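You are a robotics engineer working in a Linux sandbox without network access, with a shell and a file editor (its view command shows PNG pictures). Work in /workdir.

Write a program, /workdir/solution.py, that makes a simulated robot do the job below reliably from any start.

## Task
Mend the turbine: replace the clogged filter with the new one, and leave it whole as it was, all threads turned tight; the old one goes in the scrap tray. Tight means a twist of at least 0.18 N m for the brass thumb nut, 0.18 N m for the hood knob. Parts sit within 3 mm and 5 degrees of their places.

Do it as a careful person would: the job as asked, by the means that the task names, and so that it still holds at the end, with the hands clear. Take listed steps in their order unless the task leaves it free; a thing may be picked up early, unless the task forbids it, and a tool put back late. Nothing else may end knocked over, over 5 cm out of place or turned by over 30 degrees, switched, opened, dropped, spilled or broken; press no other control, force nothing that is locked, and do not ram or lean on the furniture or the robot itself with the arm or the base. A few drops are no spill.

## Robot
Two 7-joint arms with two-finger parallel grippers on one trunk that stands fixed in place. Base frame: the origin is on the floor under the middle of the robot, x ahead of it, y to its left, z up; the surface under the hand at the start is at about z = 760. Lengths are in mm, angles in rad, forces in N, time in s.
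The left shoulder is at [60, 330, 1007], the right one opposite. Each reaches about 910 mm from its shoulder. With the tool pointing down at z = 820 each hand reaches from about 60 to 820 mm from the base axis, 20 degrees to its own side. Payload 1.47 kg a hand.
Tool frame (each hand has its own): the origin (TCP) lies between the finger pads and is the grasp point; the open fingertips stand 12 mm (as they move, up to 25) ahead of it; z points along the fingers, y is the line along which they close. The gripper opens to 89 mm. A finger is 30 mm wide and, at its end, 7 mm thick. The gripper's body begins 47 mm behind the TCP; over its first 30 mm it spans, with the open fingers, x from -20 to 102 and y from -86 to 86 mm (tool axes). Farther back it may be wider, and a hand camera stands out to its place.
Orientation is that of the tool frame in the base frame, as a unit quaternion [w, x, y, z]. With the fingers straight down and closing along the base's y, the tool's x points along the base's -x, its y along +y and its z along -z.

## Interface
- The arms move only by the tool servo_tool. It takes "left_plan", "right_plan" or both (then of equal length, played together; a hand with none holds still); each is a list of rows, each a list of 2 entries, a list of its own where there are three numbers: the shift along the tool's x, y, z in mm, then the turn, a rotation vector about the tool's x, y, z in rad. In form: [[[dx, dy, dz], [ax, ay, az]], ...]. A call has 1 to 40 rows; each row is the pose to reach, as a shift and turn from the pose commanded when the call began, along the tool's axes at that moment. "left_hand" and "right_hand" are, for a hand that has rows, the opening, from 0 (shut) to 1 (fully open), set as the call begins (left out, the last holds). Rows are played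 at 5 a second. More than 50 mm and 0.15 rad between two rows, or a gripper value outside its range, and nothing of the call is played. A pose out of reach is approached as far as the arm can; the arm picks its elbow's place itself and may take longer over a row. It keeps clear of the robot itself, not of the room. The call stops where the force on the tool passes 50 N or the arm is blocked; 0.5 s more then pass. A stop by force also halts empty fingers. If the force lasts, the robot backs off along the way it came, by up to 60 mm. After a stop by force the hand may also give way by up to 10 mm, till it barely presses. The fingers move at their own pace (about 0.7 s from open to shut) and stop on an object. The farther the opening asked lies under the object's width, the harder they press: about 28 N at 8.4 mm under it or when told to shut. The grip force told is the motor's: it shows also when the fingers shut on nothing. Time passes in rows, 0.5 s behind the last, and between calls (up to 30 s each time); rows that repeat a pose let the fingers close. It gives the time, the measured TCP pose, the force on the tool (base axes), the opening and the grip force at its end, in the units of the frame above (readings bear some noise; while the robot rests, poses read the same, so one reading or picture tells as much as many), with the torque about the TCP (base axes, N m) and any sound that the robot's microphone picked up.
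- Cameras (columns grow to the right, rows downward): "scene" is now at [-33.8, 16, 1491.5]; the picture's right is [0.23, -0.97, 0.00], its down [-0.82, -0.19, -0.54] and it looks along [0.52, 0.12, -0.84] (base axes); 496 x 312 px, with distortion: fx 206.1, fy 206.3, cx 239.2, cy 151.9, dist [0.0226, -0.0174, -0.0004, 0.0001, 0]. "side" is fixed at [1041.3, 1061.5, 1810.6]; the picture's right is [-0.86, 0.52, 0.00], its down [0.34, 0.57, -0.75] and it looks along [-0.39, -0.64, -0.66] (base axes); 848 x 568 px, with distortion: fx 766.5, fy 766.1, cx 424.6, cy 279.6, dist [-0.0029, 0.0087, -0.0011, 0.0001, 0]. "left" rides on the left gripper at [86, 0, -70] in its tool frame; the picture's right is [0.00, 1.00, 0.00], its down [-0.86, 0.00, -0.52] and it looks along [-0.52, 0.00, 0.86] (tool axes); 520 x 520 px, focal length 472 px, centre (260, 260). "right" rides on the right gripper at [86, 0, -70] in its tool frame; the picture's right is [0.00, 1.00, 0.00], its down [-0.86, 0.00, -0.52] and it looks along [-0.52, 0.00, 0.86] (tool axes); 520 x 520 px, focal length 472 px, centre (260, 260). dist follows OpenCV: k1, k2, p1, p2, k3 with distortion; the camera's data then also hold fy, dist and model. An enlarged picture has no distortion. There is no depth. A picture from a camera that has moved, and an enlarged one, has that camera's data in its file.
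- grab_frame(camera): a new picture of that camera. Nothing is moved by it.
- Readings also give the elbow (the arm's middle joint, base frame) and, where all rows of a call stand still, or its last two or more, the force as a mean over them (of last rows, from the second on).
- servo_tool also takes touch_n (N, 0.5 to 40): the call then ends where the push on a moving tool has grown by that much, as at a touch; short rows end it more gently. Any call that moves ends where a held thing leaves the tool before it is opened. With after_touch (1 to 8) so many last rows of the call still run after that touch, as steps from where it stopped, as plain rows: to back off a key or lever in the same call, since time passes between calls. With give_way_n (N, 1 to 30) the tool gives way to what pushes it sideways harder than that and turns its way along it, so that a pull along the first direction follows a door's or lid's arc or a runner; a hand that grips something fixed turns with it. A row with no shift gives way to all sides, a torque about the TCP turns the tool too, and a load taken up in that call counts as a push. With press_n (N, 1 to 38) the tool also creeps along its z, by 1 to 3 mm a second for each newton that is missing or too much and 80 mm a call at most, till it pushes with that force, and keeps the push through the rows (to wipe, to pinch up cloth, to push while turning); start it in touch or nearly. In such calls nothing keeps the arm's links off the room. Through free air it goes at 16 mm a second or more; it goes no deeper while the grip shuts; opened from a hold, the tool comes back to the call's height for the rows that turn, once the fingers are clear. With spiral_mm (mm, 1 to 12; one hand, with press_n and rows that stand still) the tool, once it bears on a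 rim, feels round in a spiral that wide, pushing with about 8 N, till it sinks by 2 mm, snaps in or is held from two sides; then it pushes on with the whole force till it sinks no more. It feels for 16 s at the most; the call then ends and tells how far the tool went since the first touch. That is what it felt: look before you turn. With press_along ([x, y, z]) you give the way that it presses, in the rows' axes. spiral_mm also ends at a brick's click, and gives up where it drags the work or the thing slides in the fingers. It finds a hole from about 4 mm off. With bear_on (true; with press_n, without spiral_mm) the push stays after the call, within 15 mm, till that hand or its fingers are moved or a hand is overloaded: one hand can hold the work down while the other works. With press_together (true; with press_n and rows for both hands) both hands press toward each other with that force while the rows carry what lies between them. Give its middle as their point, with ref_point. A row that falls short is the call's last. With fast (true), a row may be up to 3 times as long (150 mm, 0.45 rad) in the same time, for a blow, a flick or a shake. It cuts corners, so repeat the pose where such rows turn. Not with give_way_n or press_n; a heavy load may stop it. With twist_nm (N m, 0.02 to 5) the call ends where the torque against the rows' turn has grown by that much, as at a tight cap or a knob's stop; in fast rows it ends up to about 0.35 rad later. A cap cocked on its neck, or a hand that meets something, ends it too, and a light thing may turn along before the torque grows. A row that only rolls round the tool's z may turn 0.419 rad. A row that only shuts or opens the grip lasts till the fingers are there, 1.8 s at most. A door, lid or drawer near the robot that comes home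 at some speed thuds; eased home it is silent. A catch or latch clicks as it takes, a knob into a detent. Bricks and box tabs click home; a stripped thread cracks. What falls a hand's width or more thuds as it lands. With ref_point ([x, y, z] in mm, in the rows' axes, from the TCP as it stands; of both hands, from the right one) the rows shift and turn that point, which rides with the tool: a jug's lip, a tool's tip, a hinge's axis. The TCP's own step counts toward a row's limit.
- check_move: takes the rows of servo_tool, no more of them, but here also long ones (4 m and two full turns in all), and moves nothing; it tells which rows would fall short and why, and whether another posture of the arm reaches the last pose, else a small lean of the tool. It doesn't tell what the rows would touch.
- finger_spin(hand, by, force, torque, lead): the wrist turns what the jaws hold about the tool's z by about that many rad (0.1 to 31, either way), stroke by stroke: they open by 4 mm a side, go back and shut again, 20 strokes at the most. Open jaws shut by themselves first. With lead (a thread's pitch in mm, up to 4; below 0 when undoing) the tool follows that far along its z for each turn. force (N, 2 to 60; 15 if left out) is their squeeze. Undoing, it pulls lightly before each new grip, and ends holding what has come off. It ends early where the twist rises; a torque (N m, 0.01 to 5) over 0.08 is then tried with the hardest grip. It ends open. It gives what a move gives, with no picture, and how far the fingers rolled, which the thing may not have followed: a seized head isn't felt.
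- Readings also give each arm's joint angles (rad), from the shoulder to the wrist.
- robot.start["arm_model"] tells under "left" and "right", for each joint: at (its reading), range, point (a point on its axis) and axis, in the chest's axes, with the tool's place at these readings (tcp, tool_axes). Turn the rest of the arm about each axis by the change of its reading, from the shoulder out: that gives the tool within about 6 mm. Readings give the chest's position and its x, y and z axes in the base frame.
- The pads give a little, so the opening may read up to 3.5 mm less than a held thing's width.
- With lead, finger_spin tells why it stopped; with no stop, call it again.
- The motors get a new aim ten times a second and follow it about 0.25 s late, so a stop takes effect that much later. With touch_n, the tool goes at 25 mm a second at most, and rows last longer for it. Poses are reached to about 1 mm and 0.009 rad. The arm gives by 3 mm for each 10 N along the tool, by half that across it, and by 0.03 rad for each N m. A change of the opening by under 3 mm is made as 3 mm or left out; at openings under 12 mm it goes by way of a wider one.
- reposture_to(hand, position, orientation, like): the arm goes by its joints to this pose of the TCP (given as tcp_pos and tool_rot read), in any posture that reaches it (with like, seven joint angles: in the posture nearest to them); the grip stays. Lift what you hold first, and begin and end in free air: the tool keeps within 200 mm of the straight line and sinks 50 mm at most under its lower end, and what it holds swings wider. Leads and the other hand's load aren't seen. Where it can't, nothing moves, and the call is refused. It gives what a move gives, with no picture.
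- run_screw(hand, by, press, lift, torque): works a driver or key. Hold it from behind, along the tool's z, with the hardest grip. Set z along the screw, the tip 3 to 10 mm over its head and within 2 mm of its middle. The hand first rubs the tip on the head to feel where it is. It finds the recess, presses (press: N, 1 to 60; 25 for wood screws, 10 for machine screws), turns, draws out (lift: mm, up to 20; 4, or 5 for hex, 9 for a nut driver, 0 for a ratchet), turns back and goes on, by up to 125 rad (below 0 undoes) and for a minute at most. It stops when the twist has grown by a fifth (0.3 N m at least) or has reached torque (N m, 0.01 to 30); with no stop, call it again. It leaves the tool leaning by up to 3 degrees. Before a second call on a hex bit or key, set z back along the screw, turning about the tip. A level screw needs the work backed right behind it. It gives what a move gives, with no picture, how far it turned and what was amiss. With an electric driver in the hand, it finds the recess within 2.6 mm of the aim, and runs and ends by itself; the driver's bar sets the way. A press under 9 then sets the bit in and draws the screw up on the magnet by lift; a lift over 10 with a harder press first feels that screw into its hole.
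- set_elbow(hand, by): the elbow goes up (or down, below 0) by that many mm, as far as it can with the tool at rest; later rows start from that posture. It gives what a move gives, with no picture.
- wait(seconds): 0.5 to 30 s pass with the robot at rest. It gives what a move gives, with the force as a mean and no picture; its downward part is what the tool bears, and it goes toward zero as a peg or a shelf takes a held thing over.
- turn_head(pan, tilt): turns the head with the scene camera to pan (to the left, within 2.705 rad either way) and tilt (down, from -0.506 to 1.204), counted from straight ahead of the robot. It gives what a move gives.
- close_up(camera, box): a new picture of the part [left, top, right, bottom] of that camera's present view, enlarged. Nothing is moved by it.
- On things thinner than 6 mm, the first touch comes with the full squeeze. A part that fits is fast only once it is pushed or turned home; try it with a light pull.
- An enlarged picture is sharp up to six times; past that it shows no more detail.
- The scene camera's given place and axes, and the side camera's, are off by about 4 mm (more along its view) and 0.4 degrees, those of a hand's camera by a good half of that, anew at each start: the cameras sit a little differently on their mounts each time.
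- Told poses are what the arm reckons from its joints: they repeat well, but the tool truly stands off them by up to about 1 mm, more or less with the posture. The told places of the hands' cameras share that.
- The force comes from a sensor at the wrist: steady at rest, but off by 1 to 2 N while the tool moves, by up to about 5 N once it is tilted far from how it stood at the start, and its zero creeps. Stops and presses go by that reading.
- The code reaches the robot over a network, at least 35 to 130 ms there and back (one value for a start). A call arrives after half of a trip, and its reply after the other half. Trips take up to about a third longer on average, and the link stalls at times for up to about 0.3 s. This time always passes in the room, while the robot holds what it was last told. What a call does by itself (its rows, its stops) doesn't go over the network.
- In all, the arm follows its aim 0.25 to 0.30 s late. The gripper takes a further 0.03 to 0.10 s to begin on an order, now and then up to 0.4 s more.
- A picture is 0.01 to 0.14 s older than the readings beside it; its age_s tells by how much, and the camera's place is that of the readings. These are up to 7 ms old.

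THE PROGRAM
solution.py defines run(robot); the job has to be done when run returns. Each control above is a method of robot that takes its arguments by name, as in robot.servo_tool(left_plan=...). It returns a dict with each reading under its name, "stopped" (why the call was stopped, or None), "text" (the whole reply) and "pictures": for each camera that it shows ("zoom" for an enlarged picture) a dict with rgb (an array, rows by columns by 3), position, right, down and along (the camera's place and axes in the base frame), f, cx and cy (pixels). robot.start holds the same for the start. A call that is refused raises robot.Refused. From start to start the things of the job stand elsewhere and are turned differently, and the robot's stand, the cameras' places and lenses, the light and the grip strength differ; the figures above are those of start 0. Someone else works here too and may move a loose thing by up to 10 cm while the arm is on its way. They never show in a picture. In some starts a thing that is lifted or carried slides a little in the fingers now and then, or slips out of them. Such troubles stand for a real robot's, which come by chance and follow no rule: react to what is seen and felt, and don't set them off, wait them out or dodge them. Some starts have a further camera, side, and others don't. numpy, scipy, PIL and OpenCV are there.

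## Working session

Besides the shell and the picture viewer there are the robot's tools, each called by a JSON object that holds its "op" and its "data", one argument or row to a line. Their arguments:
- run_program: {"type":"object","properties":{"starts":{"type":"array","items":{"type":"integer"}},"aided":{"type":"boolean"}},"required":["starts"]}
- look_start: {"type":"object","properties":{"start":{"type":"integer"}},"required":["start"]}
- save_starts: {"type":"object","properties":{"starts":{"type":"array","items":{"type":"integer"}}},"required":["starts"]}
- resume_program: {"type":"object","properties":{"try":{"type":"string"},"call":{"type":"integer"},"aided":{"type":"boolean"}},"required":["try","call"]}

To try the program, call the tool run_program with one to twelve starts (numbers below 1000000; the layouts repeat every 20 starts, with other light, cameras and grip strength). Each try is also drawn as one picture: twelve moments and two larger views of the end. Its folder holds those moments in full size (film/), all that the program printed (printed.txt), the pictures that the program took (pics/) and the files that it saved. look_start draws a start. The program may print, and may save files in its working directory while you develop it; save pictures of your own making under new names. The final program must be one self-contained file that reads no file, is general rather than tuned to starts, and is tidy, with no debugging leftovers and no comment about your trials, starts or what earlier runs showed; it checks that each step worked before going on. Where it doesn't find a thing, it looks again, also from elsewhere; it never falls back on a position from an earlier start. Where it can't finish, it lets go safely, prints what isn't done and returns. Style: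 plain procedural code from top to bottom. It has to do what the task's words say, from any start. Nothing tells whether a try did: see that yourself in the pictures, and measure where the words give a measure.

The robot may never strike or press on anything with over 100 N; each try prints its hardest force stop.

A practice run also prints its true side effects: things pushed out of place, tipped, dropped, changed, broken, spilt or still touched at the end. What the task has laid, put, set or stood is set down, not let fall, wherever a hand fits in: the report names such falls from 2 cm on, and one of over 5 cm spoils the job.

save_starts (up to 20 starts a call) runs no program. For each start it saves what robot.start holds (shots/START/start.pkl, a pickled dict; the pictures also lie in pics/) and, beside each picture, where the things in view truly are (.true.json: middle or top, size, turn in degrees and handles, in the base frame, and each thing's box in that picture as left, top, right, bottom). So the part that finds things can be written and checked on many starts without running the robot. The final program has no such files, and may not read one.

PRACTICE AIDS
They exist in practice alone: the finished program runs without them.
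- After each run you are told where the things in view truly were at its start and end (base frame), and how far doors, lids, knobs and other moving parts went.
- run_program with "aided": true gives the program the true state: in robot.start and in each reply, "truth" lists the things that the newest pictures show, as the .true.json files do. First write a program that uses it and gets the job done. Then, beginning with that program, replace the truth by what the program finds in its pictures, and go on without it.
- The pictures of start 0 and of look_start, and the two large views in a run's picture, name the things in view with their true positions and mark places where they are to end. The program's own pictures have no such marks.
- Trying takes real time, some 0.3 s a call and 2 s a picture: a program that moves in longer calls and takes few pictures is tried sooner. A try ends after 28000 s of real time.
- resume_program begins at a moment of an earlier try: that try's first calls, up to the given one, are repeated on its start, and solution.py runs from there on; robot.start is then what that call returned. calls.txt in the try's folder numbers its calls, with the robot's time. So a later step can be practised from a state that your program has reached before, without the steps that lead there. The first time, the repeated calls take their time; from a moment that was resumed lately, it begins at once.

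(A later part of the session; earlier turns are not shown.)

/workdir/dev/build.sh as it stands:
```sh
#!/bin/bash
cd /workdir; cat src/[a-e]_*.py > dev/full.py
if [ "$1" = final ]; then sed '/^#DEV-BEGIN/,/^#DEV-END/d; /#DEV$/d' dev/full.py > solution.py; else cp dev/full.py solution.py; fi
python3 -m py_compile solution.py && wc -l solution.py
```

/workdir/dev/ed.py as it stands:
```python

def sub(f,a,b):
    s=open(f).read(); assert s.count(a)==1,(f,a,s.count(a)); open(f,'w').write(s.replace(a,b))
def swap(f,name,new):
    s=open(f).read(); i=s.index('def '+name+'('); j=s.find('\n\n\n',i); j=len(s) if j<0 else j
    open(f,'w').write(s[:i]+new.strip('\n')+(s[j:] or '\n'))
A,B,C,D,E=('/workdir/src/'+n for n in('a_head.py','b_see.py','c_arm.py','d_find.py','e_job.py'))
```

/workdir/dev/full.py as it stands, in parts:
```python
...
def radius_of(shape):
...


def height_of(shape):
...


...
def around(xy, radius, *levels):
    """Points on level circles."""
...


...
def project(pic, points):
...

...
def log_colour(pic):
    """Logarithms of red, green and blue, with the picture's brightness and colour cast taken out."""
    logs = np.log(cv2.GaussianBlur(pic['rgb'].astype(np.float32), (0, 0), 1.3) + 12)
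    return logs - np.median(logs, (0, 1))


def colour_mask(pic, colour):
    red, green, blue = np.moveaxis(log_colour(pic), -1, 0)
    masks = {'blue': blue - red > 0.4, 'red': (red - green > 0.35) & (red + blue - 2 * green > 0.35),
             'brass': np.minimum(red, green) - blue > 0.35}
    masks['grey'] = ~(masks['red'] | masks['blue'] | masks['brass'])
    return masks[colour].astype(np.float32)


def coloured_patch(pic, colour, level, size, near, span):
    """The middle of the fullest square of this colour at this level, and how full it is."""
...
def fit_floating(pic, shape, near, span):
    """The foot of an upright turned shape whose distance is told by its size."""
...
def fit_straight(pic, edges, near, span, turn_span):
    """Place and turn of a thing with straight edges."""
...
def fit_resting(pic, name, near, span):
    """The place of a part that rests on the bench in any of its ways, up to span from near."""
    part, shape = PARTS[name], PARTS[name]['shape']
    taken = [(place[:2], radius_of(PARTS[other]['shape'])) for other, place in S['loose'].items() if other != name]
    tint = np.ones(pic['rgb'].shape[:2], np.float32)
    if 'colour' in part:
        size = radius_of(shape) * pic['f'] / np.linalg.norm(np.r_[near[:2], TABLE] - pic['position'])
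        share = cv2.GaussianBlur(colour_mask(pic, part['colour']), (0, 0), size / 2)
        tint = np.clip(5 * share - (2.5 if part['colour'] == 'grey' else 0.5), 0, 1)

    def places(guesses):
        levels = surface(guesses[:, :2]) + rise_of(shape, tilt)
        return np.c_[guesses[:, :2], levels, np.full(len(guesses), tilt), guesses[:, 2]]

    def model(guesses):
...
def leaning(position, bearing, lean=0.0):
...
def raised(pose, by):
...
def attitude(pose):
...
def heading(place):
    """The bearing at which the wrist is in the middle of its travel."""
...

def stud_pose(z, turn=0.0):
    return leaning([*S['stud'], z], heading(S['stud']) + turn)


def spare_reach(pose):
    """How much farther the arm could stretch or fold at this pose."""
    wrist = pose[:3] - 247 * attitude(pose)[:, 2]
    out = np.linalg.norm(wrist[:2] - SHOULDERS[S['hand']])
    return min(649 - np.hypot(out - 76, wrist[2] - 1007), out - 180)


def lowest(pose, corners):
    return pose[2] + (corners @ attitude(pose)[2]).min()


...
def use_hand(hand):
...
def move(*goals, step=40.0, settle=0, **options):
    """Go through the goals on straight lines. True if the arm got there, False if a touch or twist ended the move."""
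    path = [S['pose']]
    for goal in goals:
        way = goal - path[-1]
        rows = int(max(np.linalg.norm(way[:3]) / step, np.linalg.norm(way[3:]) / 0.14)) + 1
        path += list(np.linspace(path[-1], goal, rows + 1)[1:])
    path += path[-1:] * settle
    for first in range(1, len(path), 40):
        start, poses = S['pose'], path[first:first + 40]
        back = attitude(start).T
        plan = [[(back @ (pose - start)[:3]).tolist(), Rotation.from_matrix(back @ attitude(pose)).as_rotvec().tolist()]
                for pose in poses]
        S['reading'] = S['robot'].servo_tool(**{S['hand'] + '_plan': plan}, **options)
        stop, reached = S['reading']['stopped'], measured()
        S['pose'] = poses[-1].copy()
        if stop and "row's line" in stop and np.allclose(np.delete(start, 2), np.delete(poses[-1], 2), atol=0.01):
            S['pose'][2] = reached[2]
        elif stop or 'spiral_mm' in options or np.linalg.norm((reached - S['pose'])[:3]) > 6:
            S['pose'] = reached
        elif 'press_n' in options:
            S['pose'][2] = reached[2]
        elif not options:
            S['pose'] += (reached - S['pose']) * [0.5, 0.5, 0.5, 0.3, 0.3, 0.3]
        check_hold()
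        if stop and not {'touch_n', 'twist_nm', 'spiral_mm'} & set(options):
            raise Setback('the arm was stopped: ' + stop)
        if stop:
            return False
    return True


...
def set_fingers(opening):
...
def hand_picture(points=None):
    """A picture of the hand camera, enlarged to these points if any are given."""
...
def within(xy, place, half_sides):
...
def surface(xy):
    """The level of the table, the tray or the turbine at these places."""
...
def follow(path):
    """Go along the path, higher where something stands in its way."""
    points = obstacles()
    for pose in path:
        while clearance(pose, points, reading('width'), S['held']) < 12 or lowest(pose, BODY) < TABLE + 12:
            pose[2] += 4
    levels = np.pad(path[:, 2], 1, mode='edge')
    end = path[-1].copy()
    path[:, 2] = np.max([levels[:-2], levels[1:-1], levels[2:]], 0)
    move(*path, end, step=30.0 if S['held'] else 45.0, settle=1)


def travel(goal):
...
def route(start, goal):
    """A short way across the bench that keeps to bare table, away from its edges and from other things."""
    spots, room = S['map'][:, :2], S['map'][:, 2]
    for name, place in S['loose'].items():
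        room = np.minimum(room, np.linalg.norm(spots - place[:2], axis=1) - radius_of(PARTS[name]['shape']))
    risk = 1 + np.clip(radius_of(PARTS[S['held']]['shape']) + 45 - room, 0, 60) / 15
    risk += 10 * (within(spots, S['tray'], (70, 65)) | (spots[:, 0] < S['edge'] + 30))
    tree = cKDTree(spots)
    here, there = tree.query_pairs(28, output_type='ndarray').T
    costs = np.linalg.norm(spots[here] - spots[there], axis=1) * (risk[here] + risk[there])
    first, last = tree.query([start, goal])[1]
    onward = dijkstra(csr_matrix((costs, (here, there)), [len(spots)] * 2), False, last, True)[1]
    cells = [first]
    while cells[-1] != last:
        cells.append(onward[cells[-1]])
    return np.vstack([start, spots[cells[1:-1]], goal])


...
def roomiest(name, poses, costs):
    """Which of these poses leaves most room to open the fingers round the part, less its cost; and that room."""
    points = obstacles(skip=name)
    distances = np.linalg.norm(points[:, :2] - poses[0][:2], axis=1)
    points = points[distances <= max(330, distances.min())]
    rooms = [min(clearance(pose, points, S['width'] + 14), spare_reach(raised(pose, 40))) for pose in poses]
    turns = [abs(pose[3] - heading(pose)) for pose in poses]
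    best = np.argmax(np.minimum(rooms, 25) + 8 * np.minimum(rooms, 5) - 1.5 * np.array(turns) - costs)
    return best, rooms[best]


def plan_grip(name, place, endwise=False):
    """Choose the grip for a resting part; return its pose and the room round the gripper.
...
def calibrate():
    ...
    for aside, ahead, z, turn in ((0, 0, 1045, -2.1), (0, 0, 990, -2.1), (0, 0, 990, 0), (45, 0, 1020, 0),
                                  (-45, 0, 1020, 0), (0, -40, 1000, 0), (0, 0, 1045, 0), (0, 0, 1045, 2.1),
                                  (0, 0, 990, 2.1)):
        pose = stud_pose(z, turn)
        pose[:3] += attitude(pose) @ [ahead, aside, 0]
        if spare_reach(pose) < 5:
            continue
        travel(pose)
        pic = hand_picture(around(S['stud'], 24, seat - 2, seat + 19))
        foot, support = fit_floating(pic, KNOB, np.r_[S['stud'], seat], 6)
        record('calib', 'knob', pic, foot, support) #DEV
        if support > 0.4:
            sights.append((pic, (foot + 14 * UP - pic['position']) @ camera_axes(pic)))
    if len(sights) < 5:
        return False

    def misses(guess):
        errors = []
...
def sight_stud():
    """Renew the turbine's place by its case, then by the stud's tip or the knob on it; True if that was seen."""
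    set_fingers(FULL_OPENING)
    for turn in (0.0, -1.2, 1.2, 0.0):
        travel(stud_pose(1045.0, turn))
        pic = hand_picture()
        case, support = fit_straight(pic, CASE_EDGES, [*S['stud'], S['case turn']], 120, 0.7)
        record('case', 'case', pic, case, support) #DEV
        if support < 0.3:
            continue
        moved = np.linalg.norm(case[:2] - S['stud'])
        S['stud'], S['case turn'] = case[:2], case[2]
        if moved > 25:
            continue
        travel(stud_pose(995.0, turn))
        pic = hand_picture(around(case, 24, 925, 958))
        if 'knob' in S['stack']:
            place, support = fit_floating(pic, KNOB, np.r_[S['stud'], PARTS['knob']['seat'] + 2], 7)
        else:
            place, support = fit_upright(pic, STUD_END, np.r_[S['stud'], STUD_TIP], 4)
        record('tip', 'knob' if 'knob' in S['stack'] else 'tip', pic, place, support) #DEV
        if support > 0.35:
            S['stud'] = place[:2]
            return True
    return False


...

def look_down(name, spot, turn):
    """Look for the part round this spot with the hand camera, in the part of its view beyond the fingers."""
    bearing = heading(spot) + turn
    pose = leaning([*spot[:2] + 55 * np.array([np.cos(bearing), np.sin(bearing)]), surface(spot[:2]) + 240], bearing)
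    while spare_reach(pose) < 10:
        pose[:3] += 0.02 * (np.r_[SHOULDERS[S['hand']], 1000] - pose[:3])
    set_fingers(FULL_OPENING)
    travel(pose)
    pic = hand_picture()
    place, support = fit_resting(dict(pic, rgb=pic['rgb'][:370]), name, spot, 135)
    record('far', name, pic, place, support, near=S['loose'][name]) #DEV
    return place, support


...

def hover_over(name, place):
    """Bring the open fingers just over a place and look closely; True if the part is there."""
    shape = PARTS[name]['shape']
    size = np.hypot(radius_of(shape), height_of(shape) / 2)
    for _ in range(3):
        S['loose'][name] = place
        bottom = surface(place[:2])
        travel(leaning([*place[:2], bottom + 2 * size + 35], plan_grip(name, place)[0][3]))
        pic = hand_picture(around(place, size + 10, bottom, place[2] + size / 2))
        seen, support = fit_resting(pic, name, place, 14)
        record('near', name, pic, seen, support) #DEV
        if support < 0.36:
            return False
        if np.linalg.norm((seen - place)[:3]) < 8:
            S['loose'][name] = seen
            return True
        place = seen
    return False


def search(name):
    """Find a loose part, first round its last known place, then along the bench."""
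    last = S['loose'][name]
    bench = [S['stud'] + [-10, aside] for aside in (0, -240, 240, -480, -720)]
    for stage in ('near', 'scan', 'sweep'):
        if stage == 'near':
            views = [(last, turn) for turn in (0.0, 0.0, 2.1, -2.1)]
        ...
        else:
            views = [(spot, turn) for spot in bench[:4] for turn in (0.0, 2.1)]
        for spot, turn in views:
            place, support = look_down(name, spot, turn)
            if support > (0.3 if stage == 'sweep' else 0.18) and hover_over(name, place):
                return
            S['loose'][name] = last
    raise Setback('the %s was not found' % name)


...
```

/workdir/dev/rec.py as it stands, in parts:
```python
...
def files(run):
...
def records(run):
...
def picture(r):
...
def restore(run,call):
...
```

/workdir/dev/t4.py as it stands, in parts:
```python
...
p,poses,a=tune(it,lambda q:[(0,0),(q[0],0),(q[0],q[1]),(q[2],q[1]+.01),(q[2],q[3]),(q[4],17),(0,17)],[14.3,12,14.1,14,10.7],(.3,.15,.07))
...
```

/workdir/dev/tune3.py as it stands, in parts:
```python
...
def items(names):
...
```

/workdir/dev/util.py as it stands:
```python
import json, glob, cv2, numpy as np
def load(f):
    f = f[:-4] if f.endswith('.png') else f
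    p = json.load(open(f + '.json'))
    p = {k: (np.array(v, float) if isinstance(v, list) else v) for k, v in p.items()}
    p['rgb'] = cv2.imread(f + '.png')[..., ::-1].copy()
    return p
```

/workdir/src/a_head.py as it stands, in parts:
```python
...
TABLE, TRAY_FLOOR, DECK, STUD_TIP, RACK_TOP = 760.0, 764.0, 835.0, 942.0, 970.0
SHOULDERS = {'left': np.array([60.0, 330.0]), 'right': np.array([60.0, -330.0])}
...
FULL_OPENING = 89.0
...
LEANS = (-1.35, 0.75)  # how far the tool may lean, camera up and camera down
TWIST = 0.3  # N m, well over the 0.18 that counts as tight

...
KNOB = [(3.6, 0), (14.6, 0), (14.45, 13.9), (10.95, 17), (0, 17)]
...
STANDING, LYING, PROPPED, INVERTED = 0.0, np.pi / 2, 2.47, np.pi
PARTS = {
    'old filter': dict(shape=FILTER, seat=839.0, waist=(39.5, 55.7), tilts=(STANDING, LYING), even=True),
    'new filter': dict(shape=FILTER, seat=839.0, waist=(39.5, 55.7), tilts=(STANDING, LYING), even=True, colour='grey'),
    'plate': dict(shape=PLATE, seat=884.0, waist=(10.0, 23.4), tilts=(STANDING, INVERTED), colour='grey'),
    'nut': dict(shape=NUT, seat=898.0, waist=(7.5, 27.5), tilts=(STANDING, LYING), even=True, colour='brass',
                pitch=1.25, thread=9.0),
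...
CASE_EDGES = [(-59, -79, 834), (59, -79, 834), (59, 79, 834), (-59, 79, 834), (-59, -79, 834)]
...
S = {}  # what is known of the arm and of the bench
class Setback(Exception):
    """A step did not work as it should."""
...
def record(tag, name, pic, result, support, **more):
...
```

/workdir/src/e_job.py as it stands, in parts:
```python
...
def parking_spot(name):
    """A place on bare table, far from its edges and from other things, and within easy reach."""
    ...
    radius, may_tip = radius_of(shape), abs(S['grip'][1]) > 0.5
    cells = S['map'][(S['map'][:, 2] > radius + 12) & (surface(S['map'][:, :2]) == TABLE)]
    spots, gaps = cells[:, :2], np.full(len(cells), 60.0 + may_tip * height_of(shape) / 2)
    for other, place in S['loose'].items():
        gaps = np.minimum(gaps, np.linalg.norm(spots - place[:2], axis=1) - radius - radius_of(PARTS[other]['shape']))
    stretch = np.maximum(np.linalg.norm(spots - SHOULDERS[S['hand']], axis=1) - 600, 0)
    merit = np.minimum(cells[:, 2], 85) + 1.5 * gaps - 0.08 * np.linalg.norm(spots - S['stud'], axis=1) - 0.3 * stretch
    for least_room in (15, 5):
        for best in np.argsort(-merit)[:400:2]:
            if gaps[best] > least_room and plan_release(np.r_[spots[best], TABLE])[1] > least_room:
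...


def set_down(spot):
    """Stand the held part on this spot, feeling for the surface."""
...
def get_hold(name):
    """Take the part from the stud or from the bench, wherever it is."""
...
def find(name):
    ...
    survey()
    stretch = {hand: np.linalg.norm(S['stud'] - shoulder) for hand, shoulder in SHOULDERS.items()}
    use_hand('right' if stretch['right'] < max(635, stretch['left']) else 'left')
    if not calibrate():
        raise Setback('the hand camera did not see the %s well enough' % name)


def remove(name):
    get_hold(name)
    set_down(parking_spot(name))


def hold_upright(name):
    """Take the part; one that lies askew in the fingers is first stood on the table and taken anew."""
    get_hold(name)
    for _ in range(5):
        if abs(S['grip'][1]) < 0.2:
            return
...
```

View /workdir/v1.png

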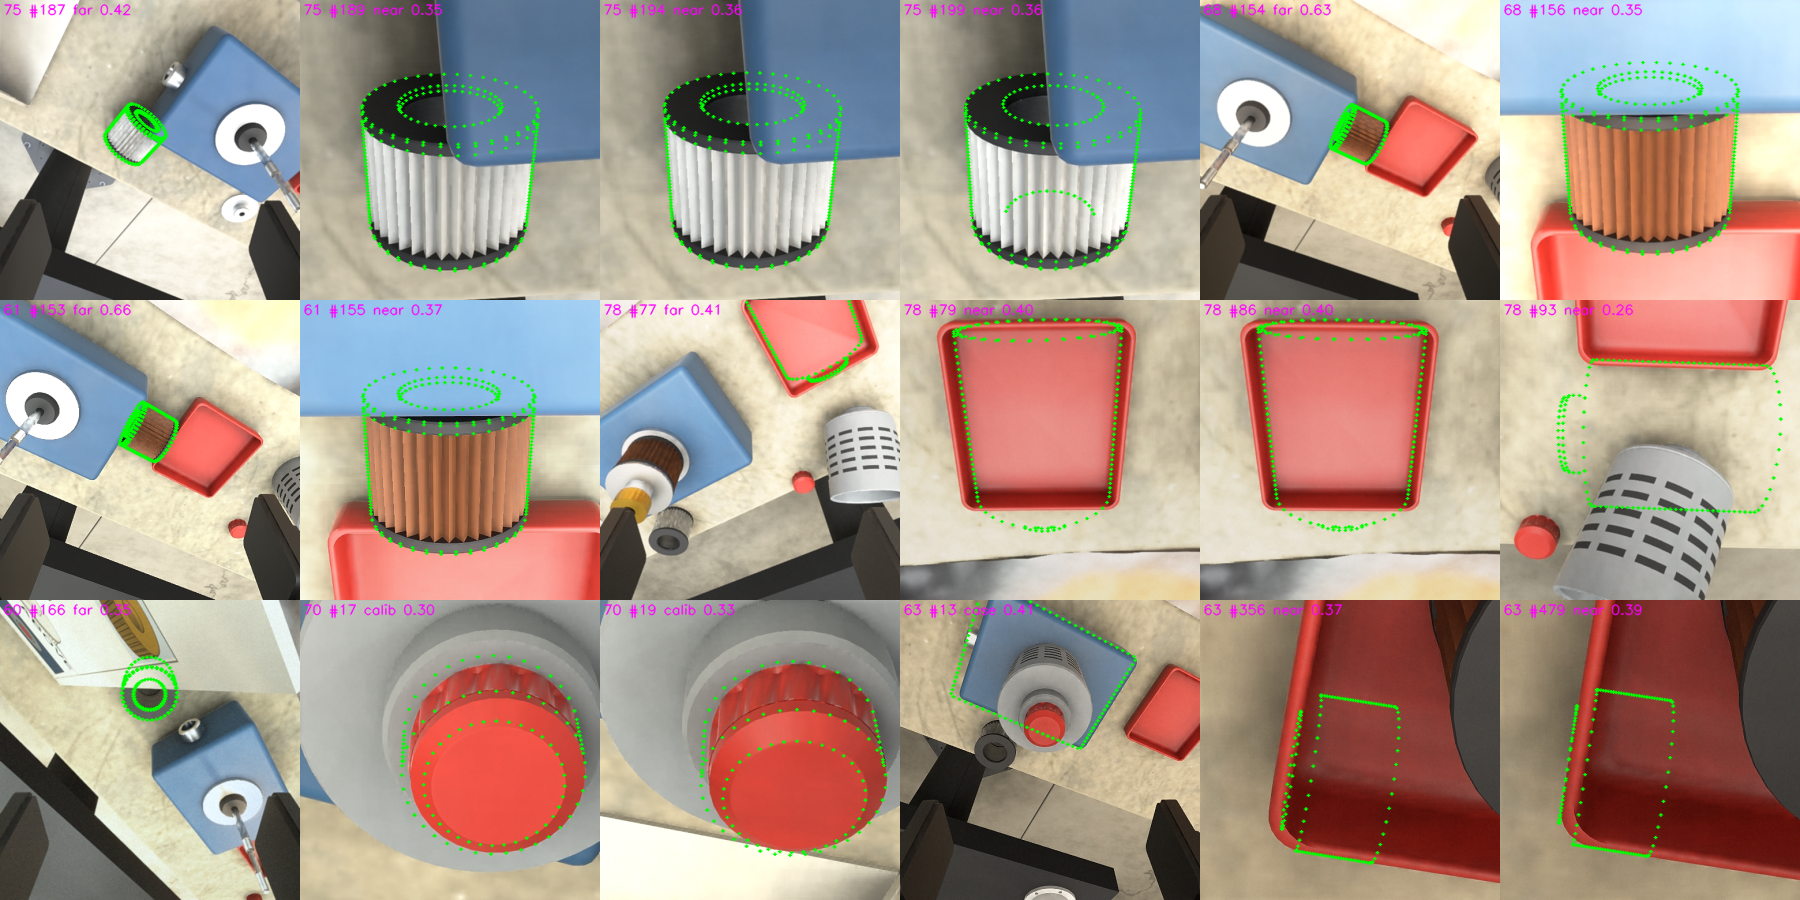

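```bash
cd /workdir; python3 - <<'E'
import sys; sys.path.insert(0,'dev')
from ed import *
sub(A,"TWIST = 0.3 ","EASY_REACH = 690.0  # how far from its shoulder a hand works upright over the table\nTWIST = 0.3 ")
sub(C,'''def lowest(pose, corners):''','''def facing(spot, bearing, distance):
    """A pose that points at the spot from this far off: from straight above, or aslant if the arm is too short."""
    poses = [np.r_[spot, bearing, leaning(spot, heading(spot), -lean)[4:]] for lean in np.linspace(0, 0.8, 17)]
    for pose in poses:
        pose[:3] -= distance * attitude(pose)[:, 2]
    return max(poses, key=lambda pose: min(spare_reach(pose), 12))


def lowest(pose, corners):''')
sub(C,'''"""Go through the goals on straight lines. True if the arm got there, False if a touch or twist ended the move."""''',
'''"""Go through the goals on straight lines. False if a touch, a twist or the arm's length ended the move early."""''')
sub(C,'''        S['pose'] = poses[-1].copy()
''','''        S['pose'] = poses[-1].copy()
        short = np.linalg.norm((reached - S['pose'])[:3]) > 6
''')
sub(C,"elif stop or 'spiral_mm' in options or np.linalg.norm((reached - S['pose'])[:3]) > 6:","elif stop or short or 'spiral_mm' in options:")
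sub(C,'''        if stop:
            return False''','''        if stop or short:
            return False''')
sub(C,'''    move(*path, end, step=30.0 if S['held'] else 45.0, settle=1)
''','''    if not move(*path, end, step=30.0 if S['held'] else 45.0, settle=1):
        raise Setback('the arm fell short')
''')
sub(C,'''    risk += 10 * (within(spots, S['tray'], (70, 65)) | (spots[:, 0] < S['edge'] + 30))
''','''    risk += 10 * (within(spots, S['tray'], (70, 65)) | (spots[:, 0] < S['edge'] + 30) | (stretch(spots) > EASY_REACH))
''')
sub(C,'''def stud_pose(''','''def stretch(xy):
    return np.linalg.norm(xy - SHOULDERS[S['hand']], axis=-1)


def stud_pose(''')
sub(C,"    out = np.linalg.norm(wrist[:2] - SHOULDERS[S['hand']])\n","    out = stretch(wrist[:2])\n")
sub(C,"spare_reach(raised(pose, 40))","spare_reach(raised(pose, 60))")
sub(E,'''    stretch = np.maximum(np.linalg.norm(spots - SHOULDERS[S['hand']], axis=1) - 600, 0)
    merit = np.minimum(cells[:, 2], 85) + 1.5 * gaps - 0.08 * np.linalg.norm(spots - S['stud'], axis=1) - 0.3 * stretch
''','''    merit = np.minimum(cells[:, 2], 85) + 1.5 * gaps - 0.08 * np.linalg.norm(spots - S['stud'], axis=1)
    merit -= 0.3 * np.maximum(stretch(spots) - 600, 0)
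''')
sub(E,'''    cells = S['map'][(S['map'][:, 2] > radius + 12) & (surface(S['map'][:, :2]) == TABLE)]
''','''    spots, extent = S['map'][:, :2], S['map'][:, 2]
    cells = S['map'][(extent > radius + 12) & (surface(spots) == TABLE) & (stretch(spots) < EASY_REACH)]
''')
sub(E,'''    stretch = {hand: np.linalg.norm(S['stud'] - shoulder) for hand, shoulder in SHOULDERS.items()}
    use_hand('right' if stretch['right'] < max(635, stretch['left']) else 'left')
''','''    left, right = (np.linalg.norm(S['stud'] - SHOULDERS[hand]) for hand in ('left', 'right'))
    use_hand('right' if right < max(635, left) else 'left')
''')
swap(E,'remove','''
def remove(name):
    """Take the part off and park it; if it slipped on the way and came to stand on the table, it stays there."""
    if name in S['loose']:
        search(name)
        if S['loose'][name][3] == STANDING and surface(S['loose'][name][:2]) == TABLE:
            return
    get_hold(name)
    set_down(parking_spot(name))
''')
swap(D,'look_down','''
def look_down(name, spot, turn):
    """Look for the part round this spot with the hand camera, in the part of its view beyond the fingers."""
    bearing = heading(spot) + turn
    beyond = spot[:2] + 55 * np.array([np.cos(bearing), np.sin(bearing)])
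    set_fingers(FULL_OPENING)
    travel(facing(np.r_[beyond, surface(spot[:2])], bearing, 240))
    pic = hand_picture()
    place, support = fit_resting(dict(pic, rgb=pic['rgb'][:370]), name, spot, 135)
    record('far', name, pic, place, support, near=S['loose'][name]) #DEV
    return place, support
''')
swap(D,'hover_over','''
def hover_over(name, place):
    """Look closely at a place, from other sides too if the part seems half hidden; True if the part is there."""
    shape = PARTS[name]['shape']
    size = np.hypot(radius_of(shape), height_of(shape) / 2)
    for bearing in (plan_grip(name, place)[0][3], *(heading(place) + np.array([0, 2.1, -2.1]))):
        S['loose'][name] = place
        bottom = surface(place[:2])
        travel(facing(np.r_[place[:2], bottom], bearing, 2 * size + 35))
        pic = hand_picture(around(place, size + 10, bottom, place[2] + size / 2))
        place, support = fit_resting(pic, name, place, 14)
        record('near', name, pic, place, support) #DEV
        if support > 0.43 and np.linalg.norm((place - S['loose'][name])[:3]) < 8:
            S['loose'][name] = place
            return True
        if support < 0.27:
            break
    return False
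''')
sub(D,'''    bench = [S['stud'] + [-10, aside] for aside in (0, -240, 240, -480, -720)]
''','''    bench = [S['stud'] + [-10, aside] for aside in (0, -240, 240, -480, -720)]
''')
sub(D,"for spot in bench[:4] for turn in (0.0, 2.1)]","for spot in bench for turn in (0.0, 2.1)]")
sub(D,'''        for spot, turn in views:
            place, support = look_down(name, spot, turn)
            if support > (0.3 if stage == 'sweep' else 0.18) and hover_over(name, place):
                return
            S['loose'][name] = last
''','''        for spot, turn in views:
            if stretch(spot[:2]) < EASY_REACH + 150:
                place, support = look_down(name, spot, turn)
                if support > (0.3 if stage == 'sweep' else 0.18) and hover_over(name, place):
                    return
                S['loose'][name] = last
''')
sub(D,'''around(S['stud'], 24, seat - 2, seat + 19))
        foot, support = fit_floating(pic, KNOB, np.r_[S['stud'], seat], 6)''','''around(S['stud'], 27, seat - 2, seat + 19))
        foot, support = fit_floating(pic, KNOB, np.r_[S['stud'], seat], 10)''')
sub(D,"PARTS['knob']['seat'] + 2], 7)","PARTS['knob']['seat'] + 2], 10)")
sub(B,"'red': (red - green > 0.35) & (red + blue - 2 * green > 0.35)","'red': (red - green > 0.25) & (red + blue - 2 * green > 0.25)")
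E
dev/build.sh; cat > /tmp/m.py <<'E'
import sys; sys.path.insert(0,'/workdir/dev')
from rec import *
out=[]
full.note=lambda *a: out.append('%.2f:%.2f'%(a[1],a[3]))
for run in sorted(glob.glob('/workdir/runs/036*')):
    R=pickle.load(open(run+'/records.pkl','rb')); c=[r for r in R if r['tag']=='case']; t=[r for r in R if r['tag']=='tip']; 
    print(run[-2:], 'case-knob', c[0]['result'][:2]-t[0]['result'][:2], 'max later', np.max([np.abs(a['result'][:2]-b['result'][:2]) for a in c[1:] for b in t if b['call']-a['call']==2],0))
run='/workdir/runs/036_start78'
for call in (77,84,91):
    r=[r for r in records(run) if r['call']==call][0]; restore(run,call-1); p=picture(r); out.clear()
    x,s=fit_resting(dict(p,rgb=p['rgb'][:370]),'hood',r['near'],135); print(call,x,round(s,2),out,r['near'])
E
python3 /tmp/m.py; ls dev/t*.py; head -30 dev/t4.py
```

```text
1292 solution.py
60 case-knob [0.13 0.06] max later [1.34 1.07]
61 case-knob [2.4  2.65] max later [1.34 0.37]
63 case-knob [1.62 7.51] max later [1.76 0.96]
64 case-knob [ 2.29 -0.53] max later [1.23 0.43]
65 case-knob [0.36 0.83] max later [1.71 0.86]
67 case-knob [ 1.03 -0.01] max later [1.88 0.7 ]
68 case-knob [ 1.41 -0.13] max later [1.07 0.54]
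70 case-knob [0.57 0.08] max later [1.02 1.34]
71 case-knob [-0.38  0.57] max later [0.91 1.23]
73 case-knob [ 1.08 -0.54] max later [0.86 0.43]
75 case-knob [ 0.49 -0.09] max later [1.23 1.02]
78 case-knob [0.96 0.05] max later [1.77 0.26]
77 [604.03 -65.95 801.5    1.57   3.12] 0.41 ['0.00:0.23', '1.57:0.41', '3.14:0.26', '2.47:0.46'] [532.31  37.65 809.5    0.     0.  ]
84 [603.56 -65.95 801.5    1.57  -3.14] 0.43 ['0.00:0.22', '1.57:0.43', '3.14:0.27', '2.47:0.46'] [532.31  37.65 809.5    0.     0.  ]
91 [489.89 -57.51 797.5    1.57   0.02] 0.35 ['0.00:0.25', '1.57:0.35', '3.14:0.18', '2.47:0.27'] [532.31  37.65 809.5    0.     0.  ]
dev/t1.py
dev/t2.py
dev/t3.py
dev/t3b.py
dev/t4.py
dev/tune.py
dev/tune2.py
dev/tune3.py
dev/tune4.py
from tune import *
R=records('runs/016_start40')+records('runs/016_start44')
it=[(picture(r),np.r_[r['result'],934],0) for r in R if r['name']=='knob' and r['tag'] in('calib','tip')][::2]
it+=[(picture(r),r['pose'][:3]-27*UP,1) for r in R if r['name']=='knob' and r['tag']=='held']
p,poses,a=tune(it,lambda q:[(0,0),(q[0],0),(q[0],q[1]),(q[2],q[1]+.01),(q[2],q[3]),(q[4],17),(0,17)],[14.3,12,14.1,14,10.7],(.3,.15,.07))
print([x[:3] for x in poses])
sheet(a[:3]+a[-4:-2])
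```

```bash
cd /workdir; cat > /tmp/m.py <<'E'
import sys; sys.path.insert(0,'/workdir/dev')
from rec import *
full.note=lambda *a: None
run='/workdir/runs/036_start78'
r=[r for r in records(run) if r['call']==77][0]; restore(run,76); p=picture(r); q=dict(p,rgb=p['rgb'][:370])
u,v=project(p,r['result'][:3]).astype(int); L=log_colour(q); print(u,v,p['rgb'][v,u],L[v,u],np.median(q['rgb'],(0,1)))
cv2.imwrite('/workdir/v1.png',np.hstack([q['rgb'][...,::-1]]+[np.repeat(colour_mask(q,c)[...,None]*255,3,2).astype(np.uint8) for c in('red','grey')]))
for s in ('63','67','61','75'):
    run='/workdir/runs/036_start'+s
    r=[r for r in records(run) if r['call']==13][0]; restore(run,12); p=picture(r); k=[r for r in records(run) if r['call']==15][0]['result']
    print(s,r['result'],r['support'],fit_straight(p,CASE_EDGES,[*k[:2],0],4,.05))
E
python3 /tmp/m.py
```

```text
356 36 [254 152 143] [ 0.12 -0.18 -0.26] [226. 186. 190.]
63 [571.82 -74.04   0.  ] 0.41283138477707576 (array([571.45, -81.8 ,  -0.02]), np.float64(0.40230791887538586))
67 [521.01 -80.25  -0.01] 0.42187161889220265 (array([520.98, -80.24,  -0.01]), np.float64(0.4214689807528126))
61 [524.7   72.87  -0.02] 0.450360611814201 (array([524.55,  72.72,  -0.02]), np.float64(0.44953927828636586))
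75 [625.01 -82.38  -0.02] 0.48435099082779376 (array([625.02, -82.29,  -0.02]), np.float64(0.4848868663750994))
```

View /workdir/v1.png

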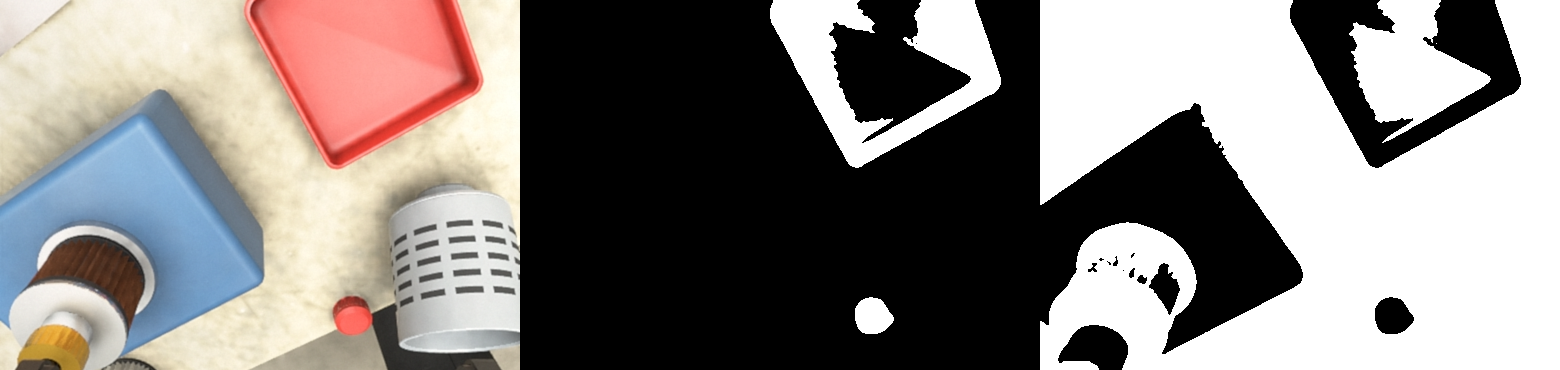

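```bash
cd /workdir; python3 - <<'E'
import sys; sys.path.insert(0,'dev')
from ed import *
sub(B,'''    return logs - np.median(logs, (0, 1))
''','''    brightness = logs.mean(2, keepdims=True)
    return logs - np.median(logs - brightness, (0, 1)) - np.median(brightness)
''')
sub(B,"'red': (red - green > 0.25) & (red + blue - 2 * green > 0.25)","'red': (red - green > 0.3) & (red + blue - 2 * green > 0.3)")
sub(B,"    if 'colour' in part:\n","    if 'colour' in part and span > 50:  # a close view shows too little else to judge colours by\n")
E
dev/build.sh; cat > /tmp/m.py <<'E'
import sys; sys.path.insert(0,'/workdir/dev')
from rec import *
full.note=lambda *a: None
o=[]
for run in sorted(glob.glob('/workdir/runs/036*')+glob.glob('/workdir/runs/02[345]*')):
    F=files(run); c=sorted(F)[1]; p=load(F[c])
    case, blue = coloured_patch(p, 'blue', 820, 150, (500, 0), 400); tray, red = coloured_patch(p, 'red', 772, 100, (500, 0), 500)
    o.append('%s %.2f %.2f %s'%(run[-2:],blue,red,(tray-case).astype(int)))
print('; '.join(o))
run='/workdir/runs/036_start78'
for call in (77,84):
    r=[r for r in records(run) if r['call']==call][0]; restore(run,call-1); p=picture(r)
    print(fit_resting(dict(p,rgb=p['rgb'][:370]),'hood',r['near'],135))
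E
python3 /tmp/m.py; sed -i 's/if r\[.call.\]>300 or/if r["call"]>420 or/; s/S\[.loose.\]\[n\],12/S["loose"][n],14/' dev/refit.py; (python3 dev/refit.py '036_start6[0-57]' far near > /tmp/a.txt &  python3 dev/refit.py '036_start7*' far near > /tmp/b.txt; wait); cut -c1-200 /tmp/a.txt /tmp/b.txt | grep -v "^036"
```

```text
1293 solution.py
41 0.64 1.00 [  30 -190]; 42 0.52 0.99 [  30 -190]; 43 0.54 1.00 [  20 -190]; 45 0.50 1.00 [  20 -190]; 46 0.56 1.00 [  25 -190]; 47 0.52 1.00 [  20 -190]; 48 0.56 1.00 [  25 -190]; 49 0.54 1.00 [  25 -190]; 50 0.55 0.99 [  25 -190]; 51 0.61 1.00 [  20 -190]; 52 0.63 1.00 [  25 -195]; 53 0.54 1.00 [  25 -190]; 41 0.64 1.00 [  30 -190]; 43 0.54 1.00 [  20 -190]; 46 0.56 1.00 [  25 -190]; 53 0.54 1.00 [  25 -190]; 40 0.50 1.00 [  30 -190]; 43 0.54 1.00 [  20 -190]; 44 0.64 1.00 [  30 -195]; 46 0.56 1.00 [  25 -190]; 55 0.65 1.00 [  20 -195]; 58 0.64 1.00 [  35 -190]; 60 0.51 1.00 [  25 -190]; 61 0.55 1.00 [  25 -190]; 63 0.56 1.00 [  25 -190]; 64 0.59 0.99 [  25 -195]; 65 0.57 1.00 [  30 -195]; 67 0.50 1.00 [  20 -190]; 68 0.54 1.00 [  25 -190]; 70 0.21 0.97 [ 115 -190]; 71 0.60 1.00 [  30 -195]; 73 0.51 1.00 [  25 -190]; 75 0.68 1.00 [  40 -200]; 78 0.53 1.00 [  25 -190]
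(array([452.16, -61.02, 810.54,   2.47,  -0.6 ]), np.float64(0.45845674807697606))
(array([452.63, -60.32, 810.54,   2.47,  -0.6 ]), np.float64(0.4640316610981221))
    346 near knob d 16.5 0.08->0.32
    351 near knob d 15.2 0.09->0.31
    368 near knob d 3.5 0.37->0.34
    377 near knob d 2.4 0.33->0.33
    394 near knob d 2.1 0.37->0.34
    401 near knob d 1.8 0.35->0.34
    418 near knob d 3.3 0.35->0.34
    134 far nut d 134.0 0.80->0.00
    77 far hood d 152.2 0.41->0.46
    81 near hood d 31.4 0.00->0.43
    84 far hood d 151.3 0.43->0.46
    88 near hood d 37.4 0.00->0.43
    98 near hood d 33.9 0.11->0.22
    107 far hood d 0.1 0.58->0.47
```

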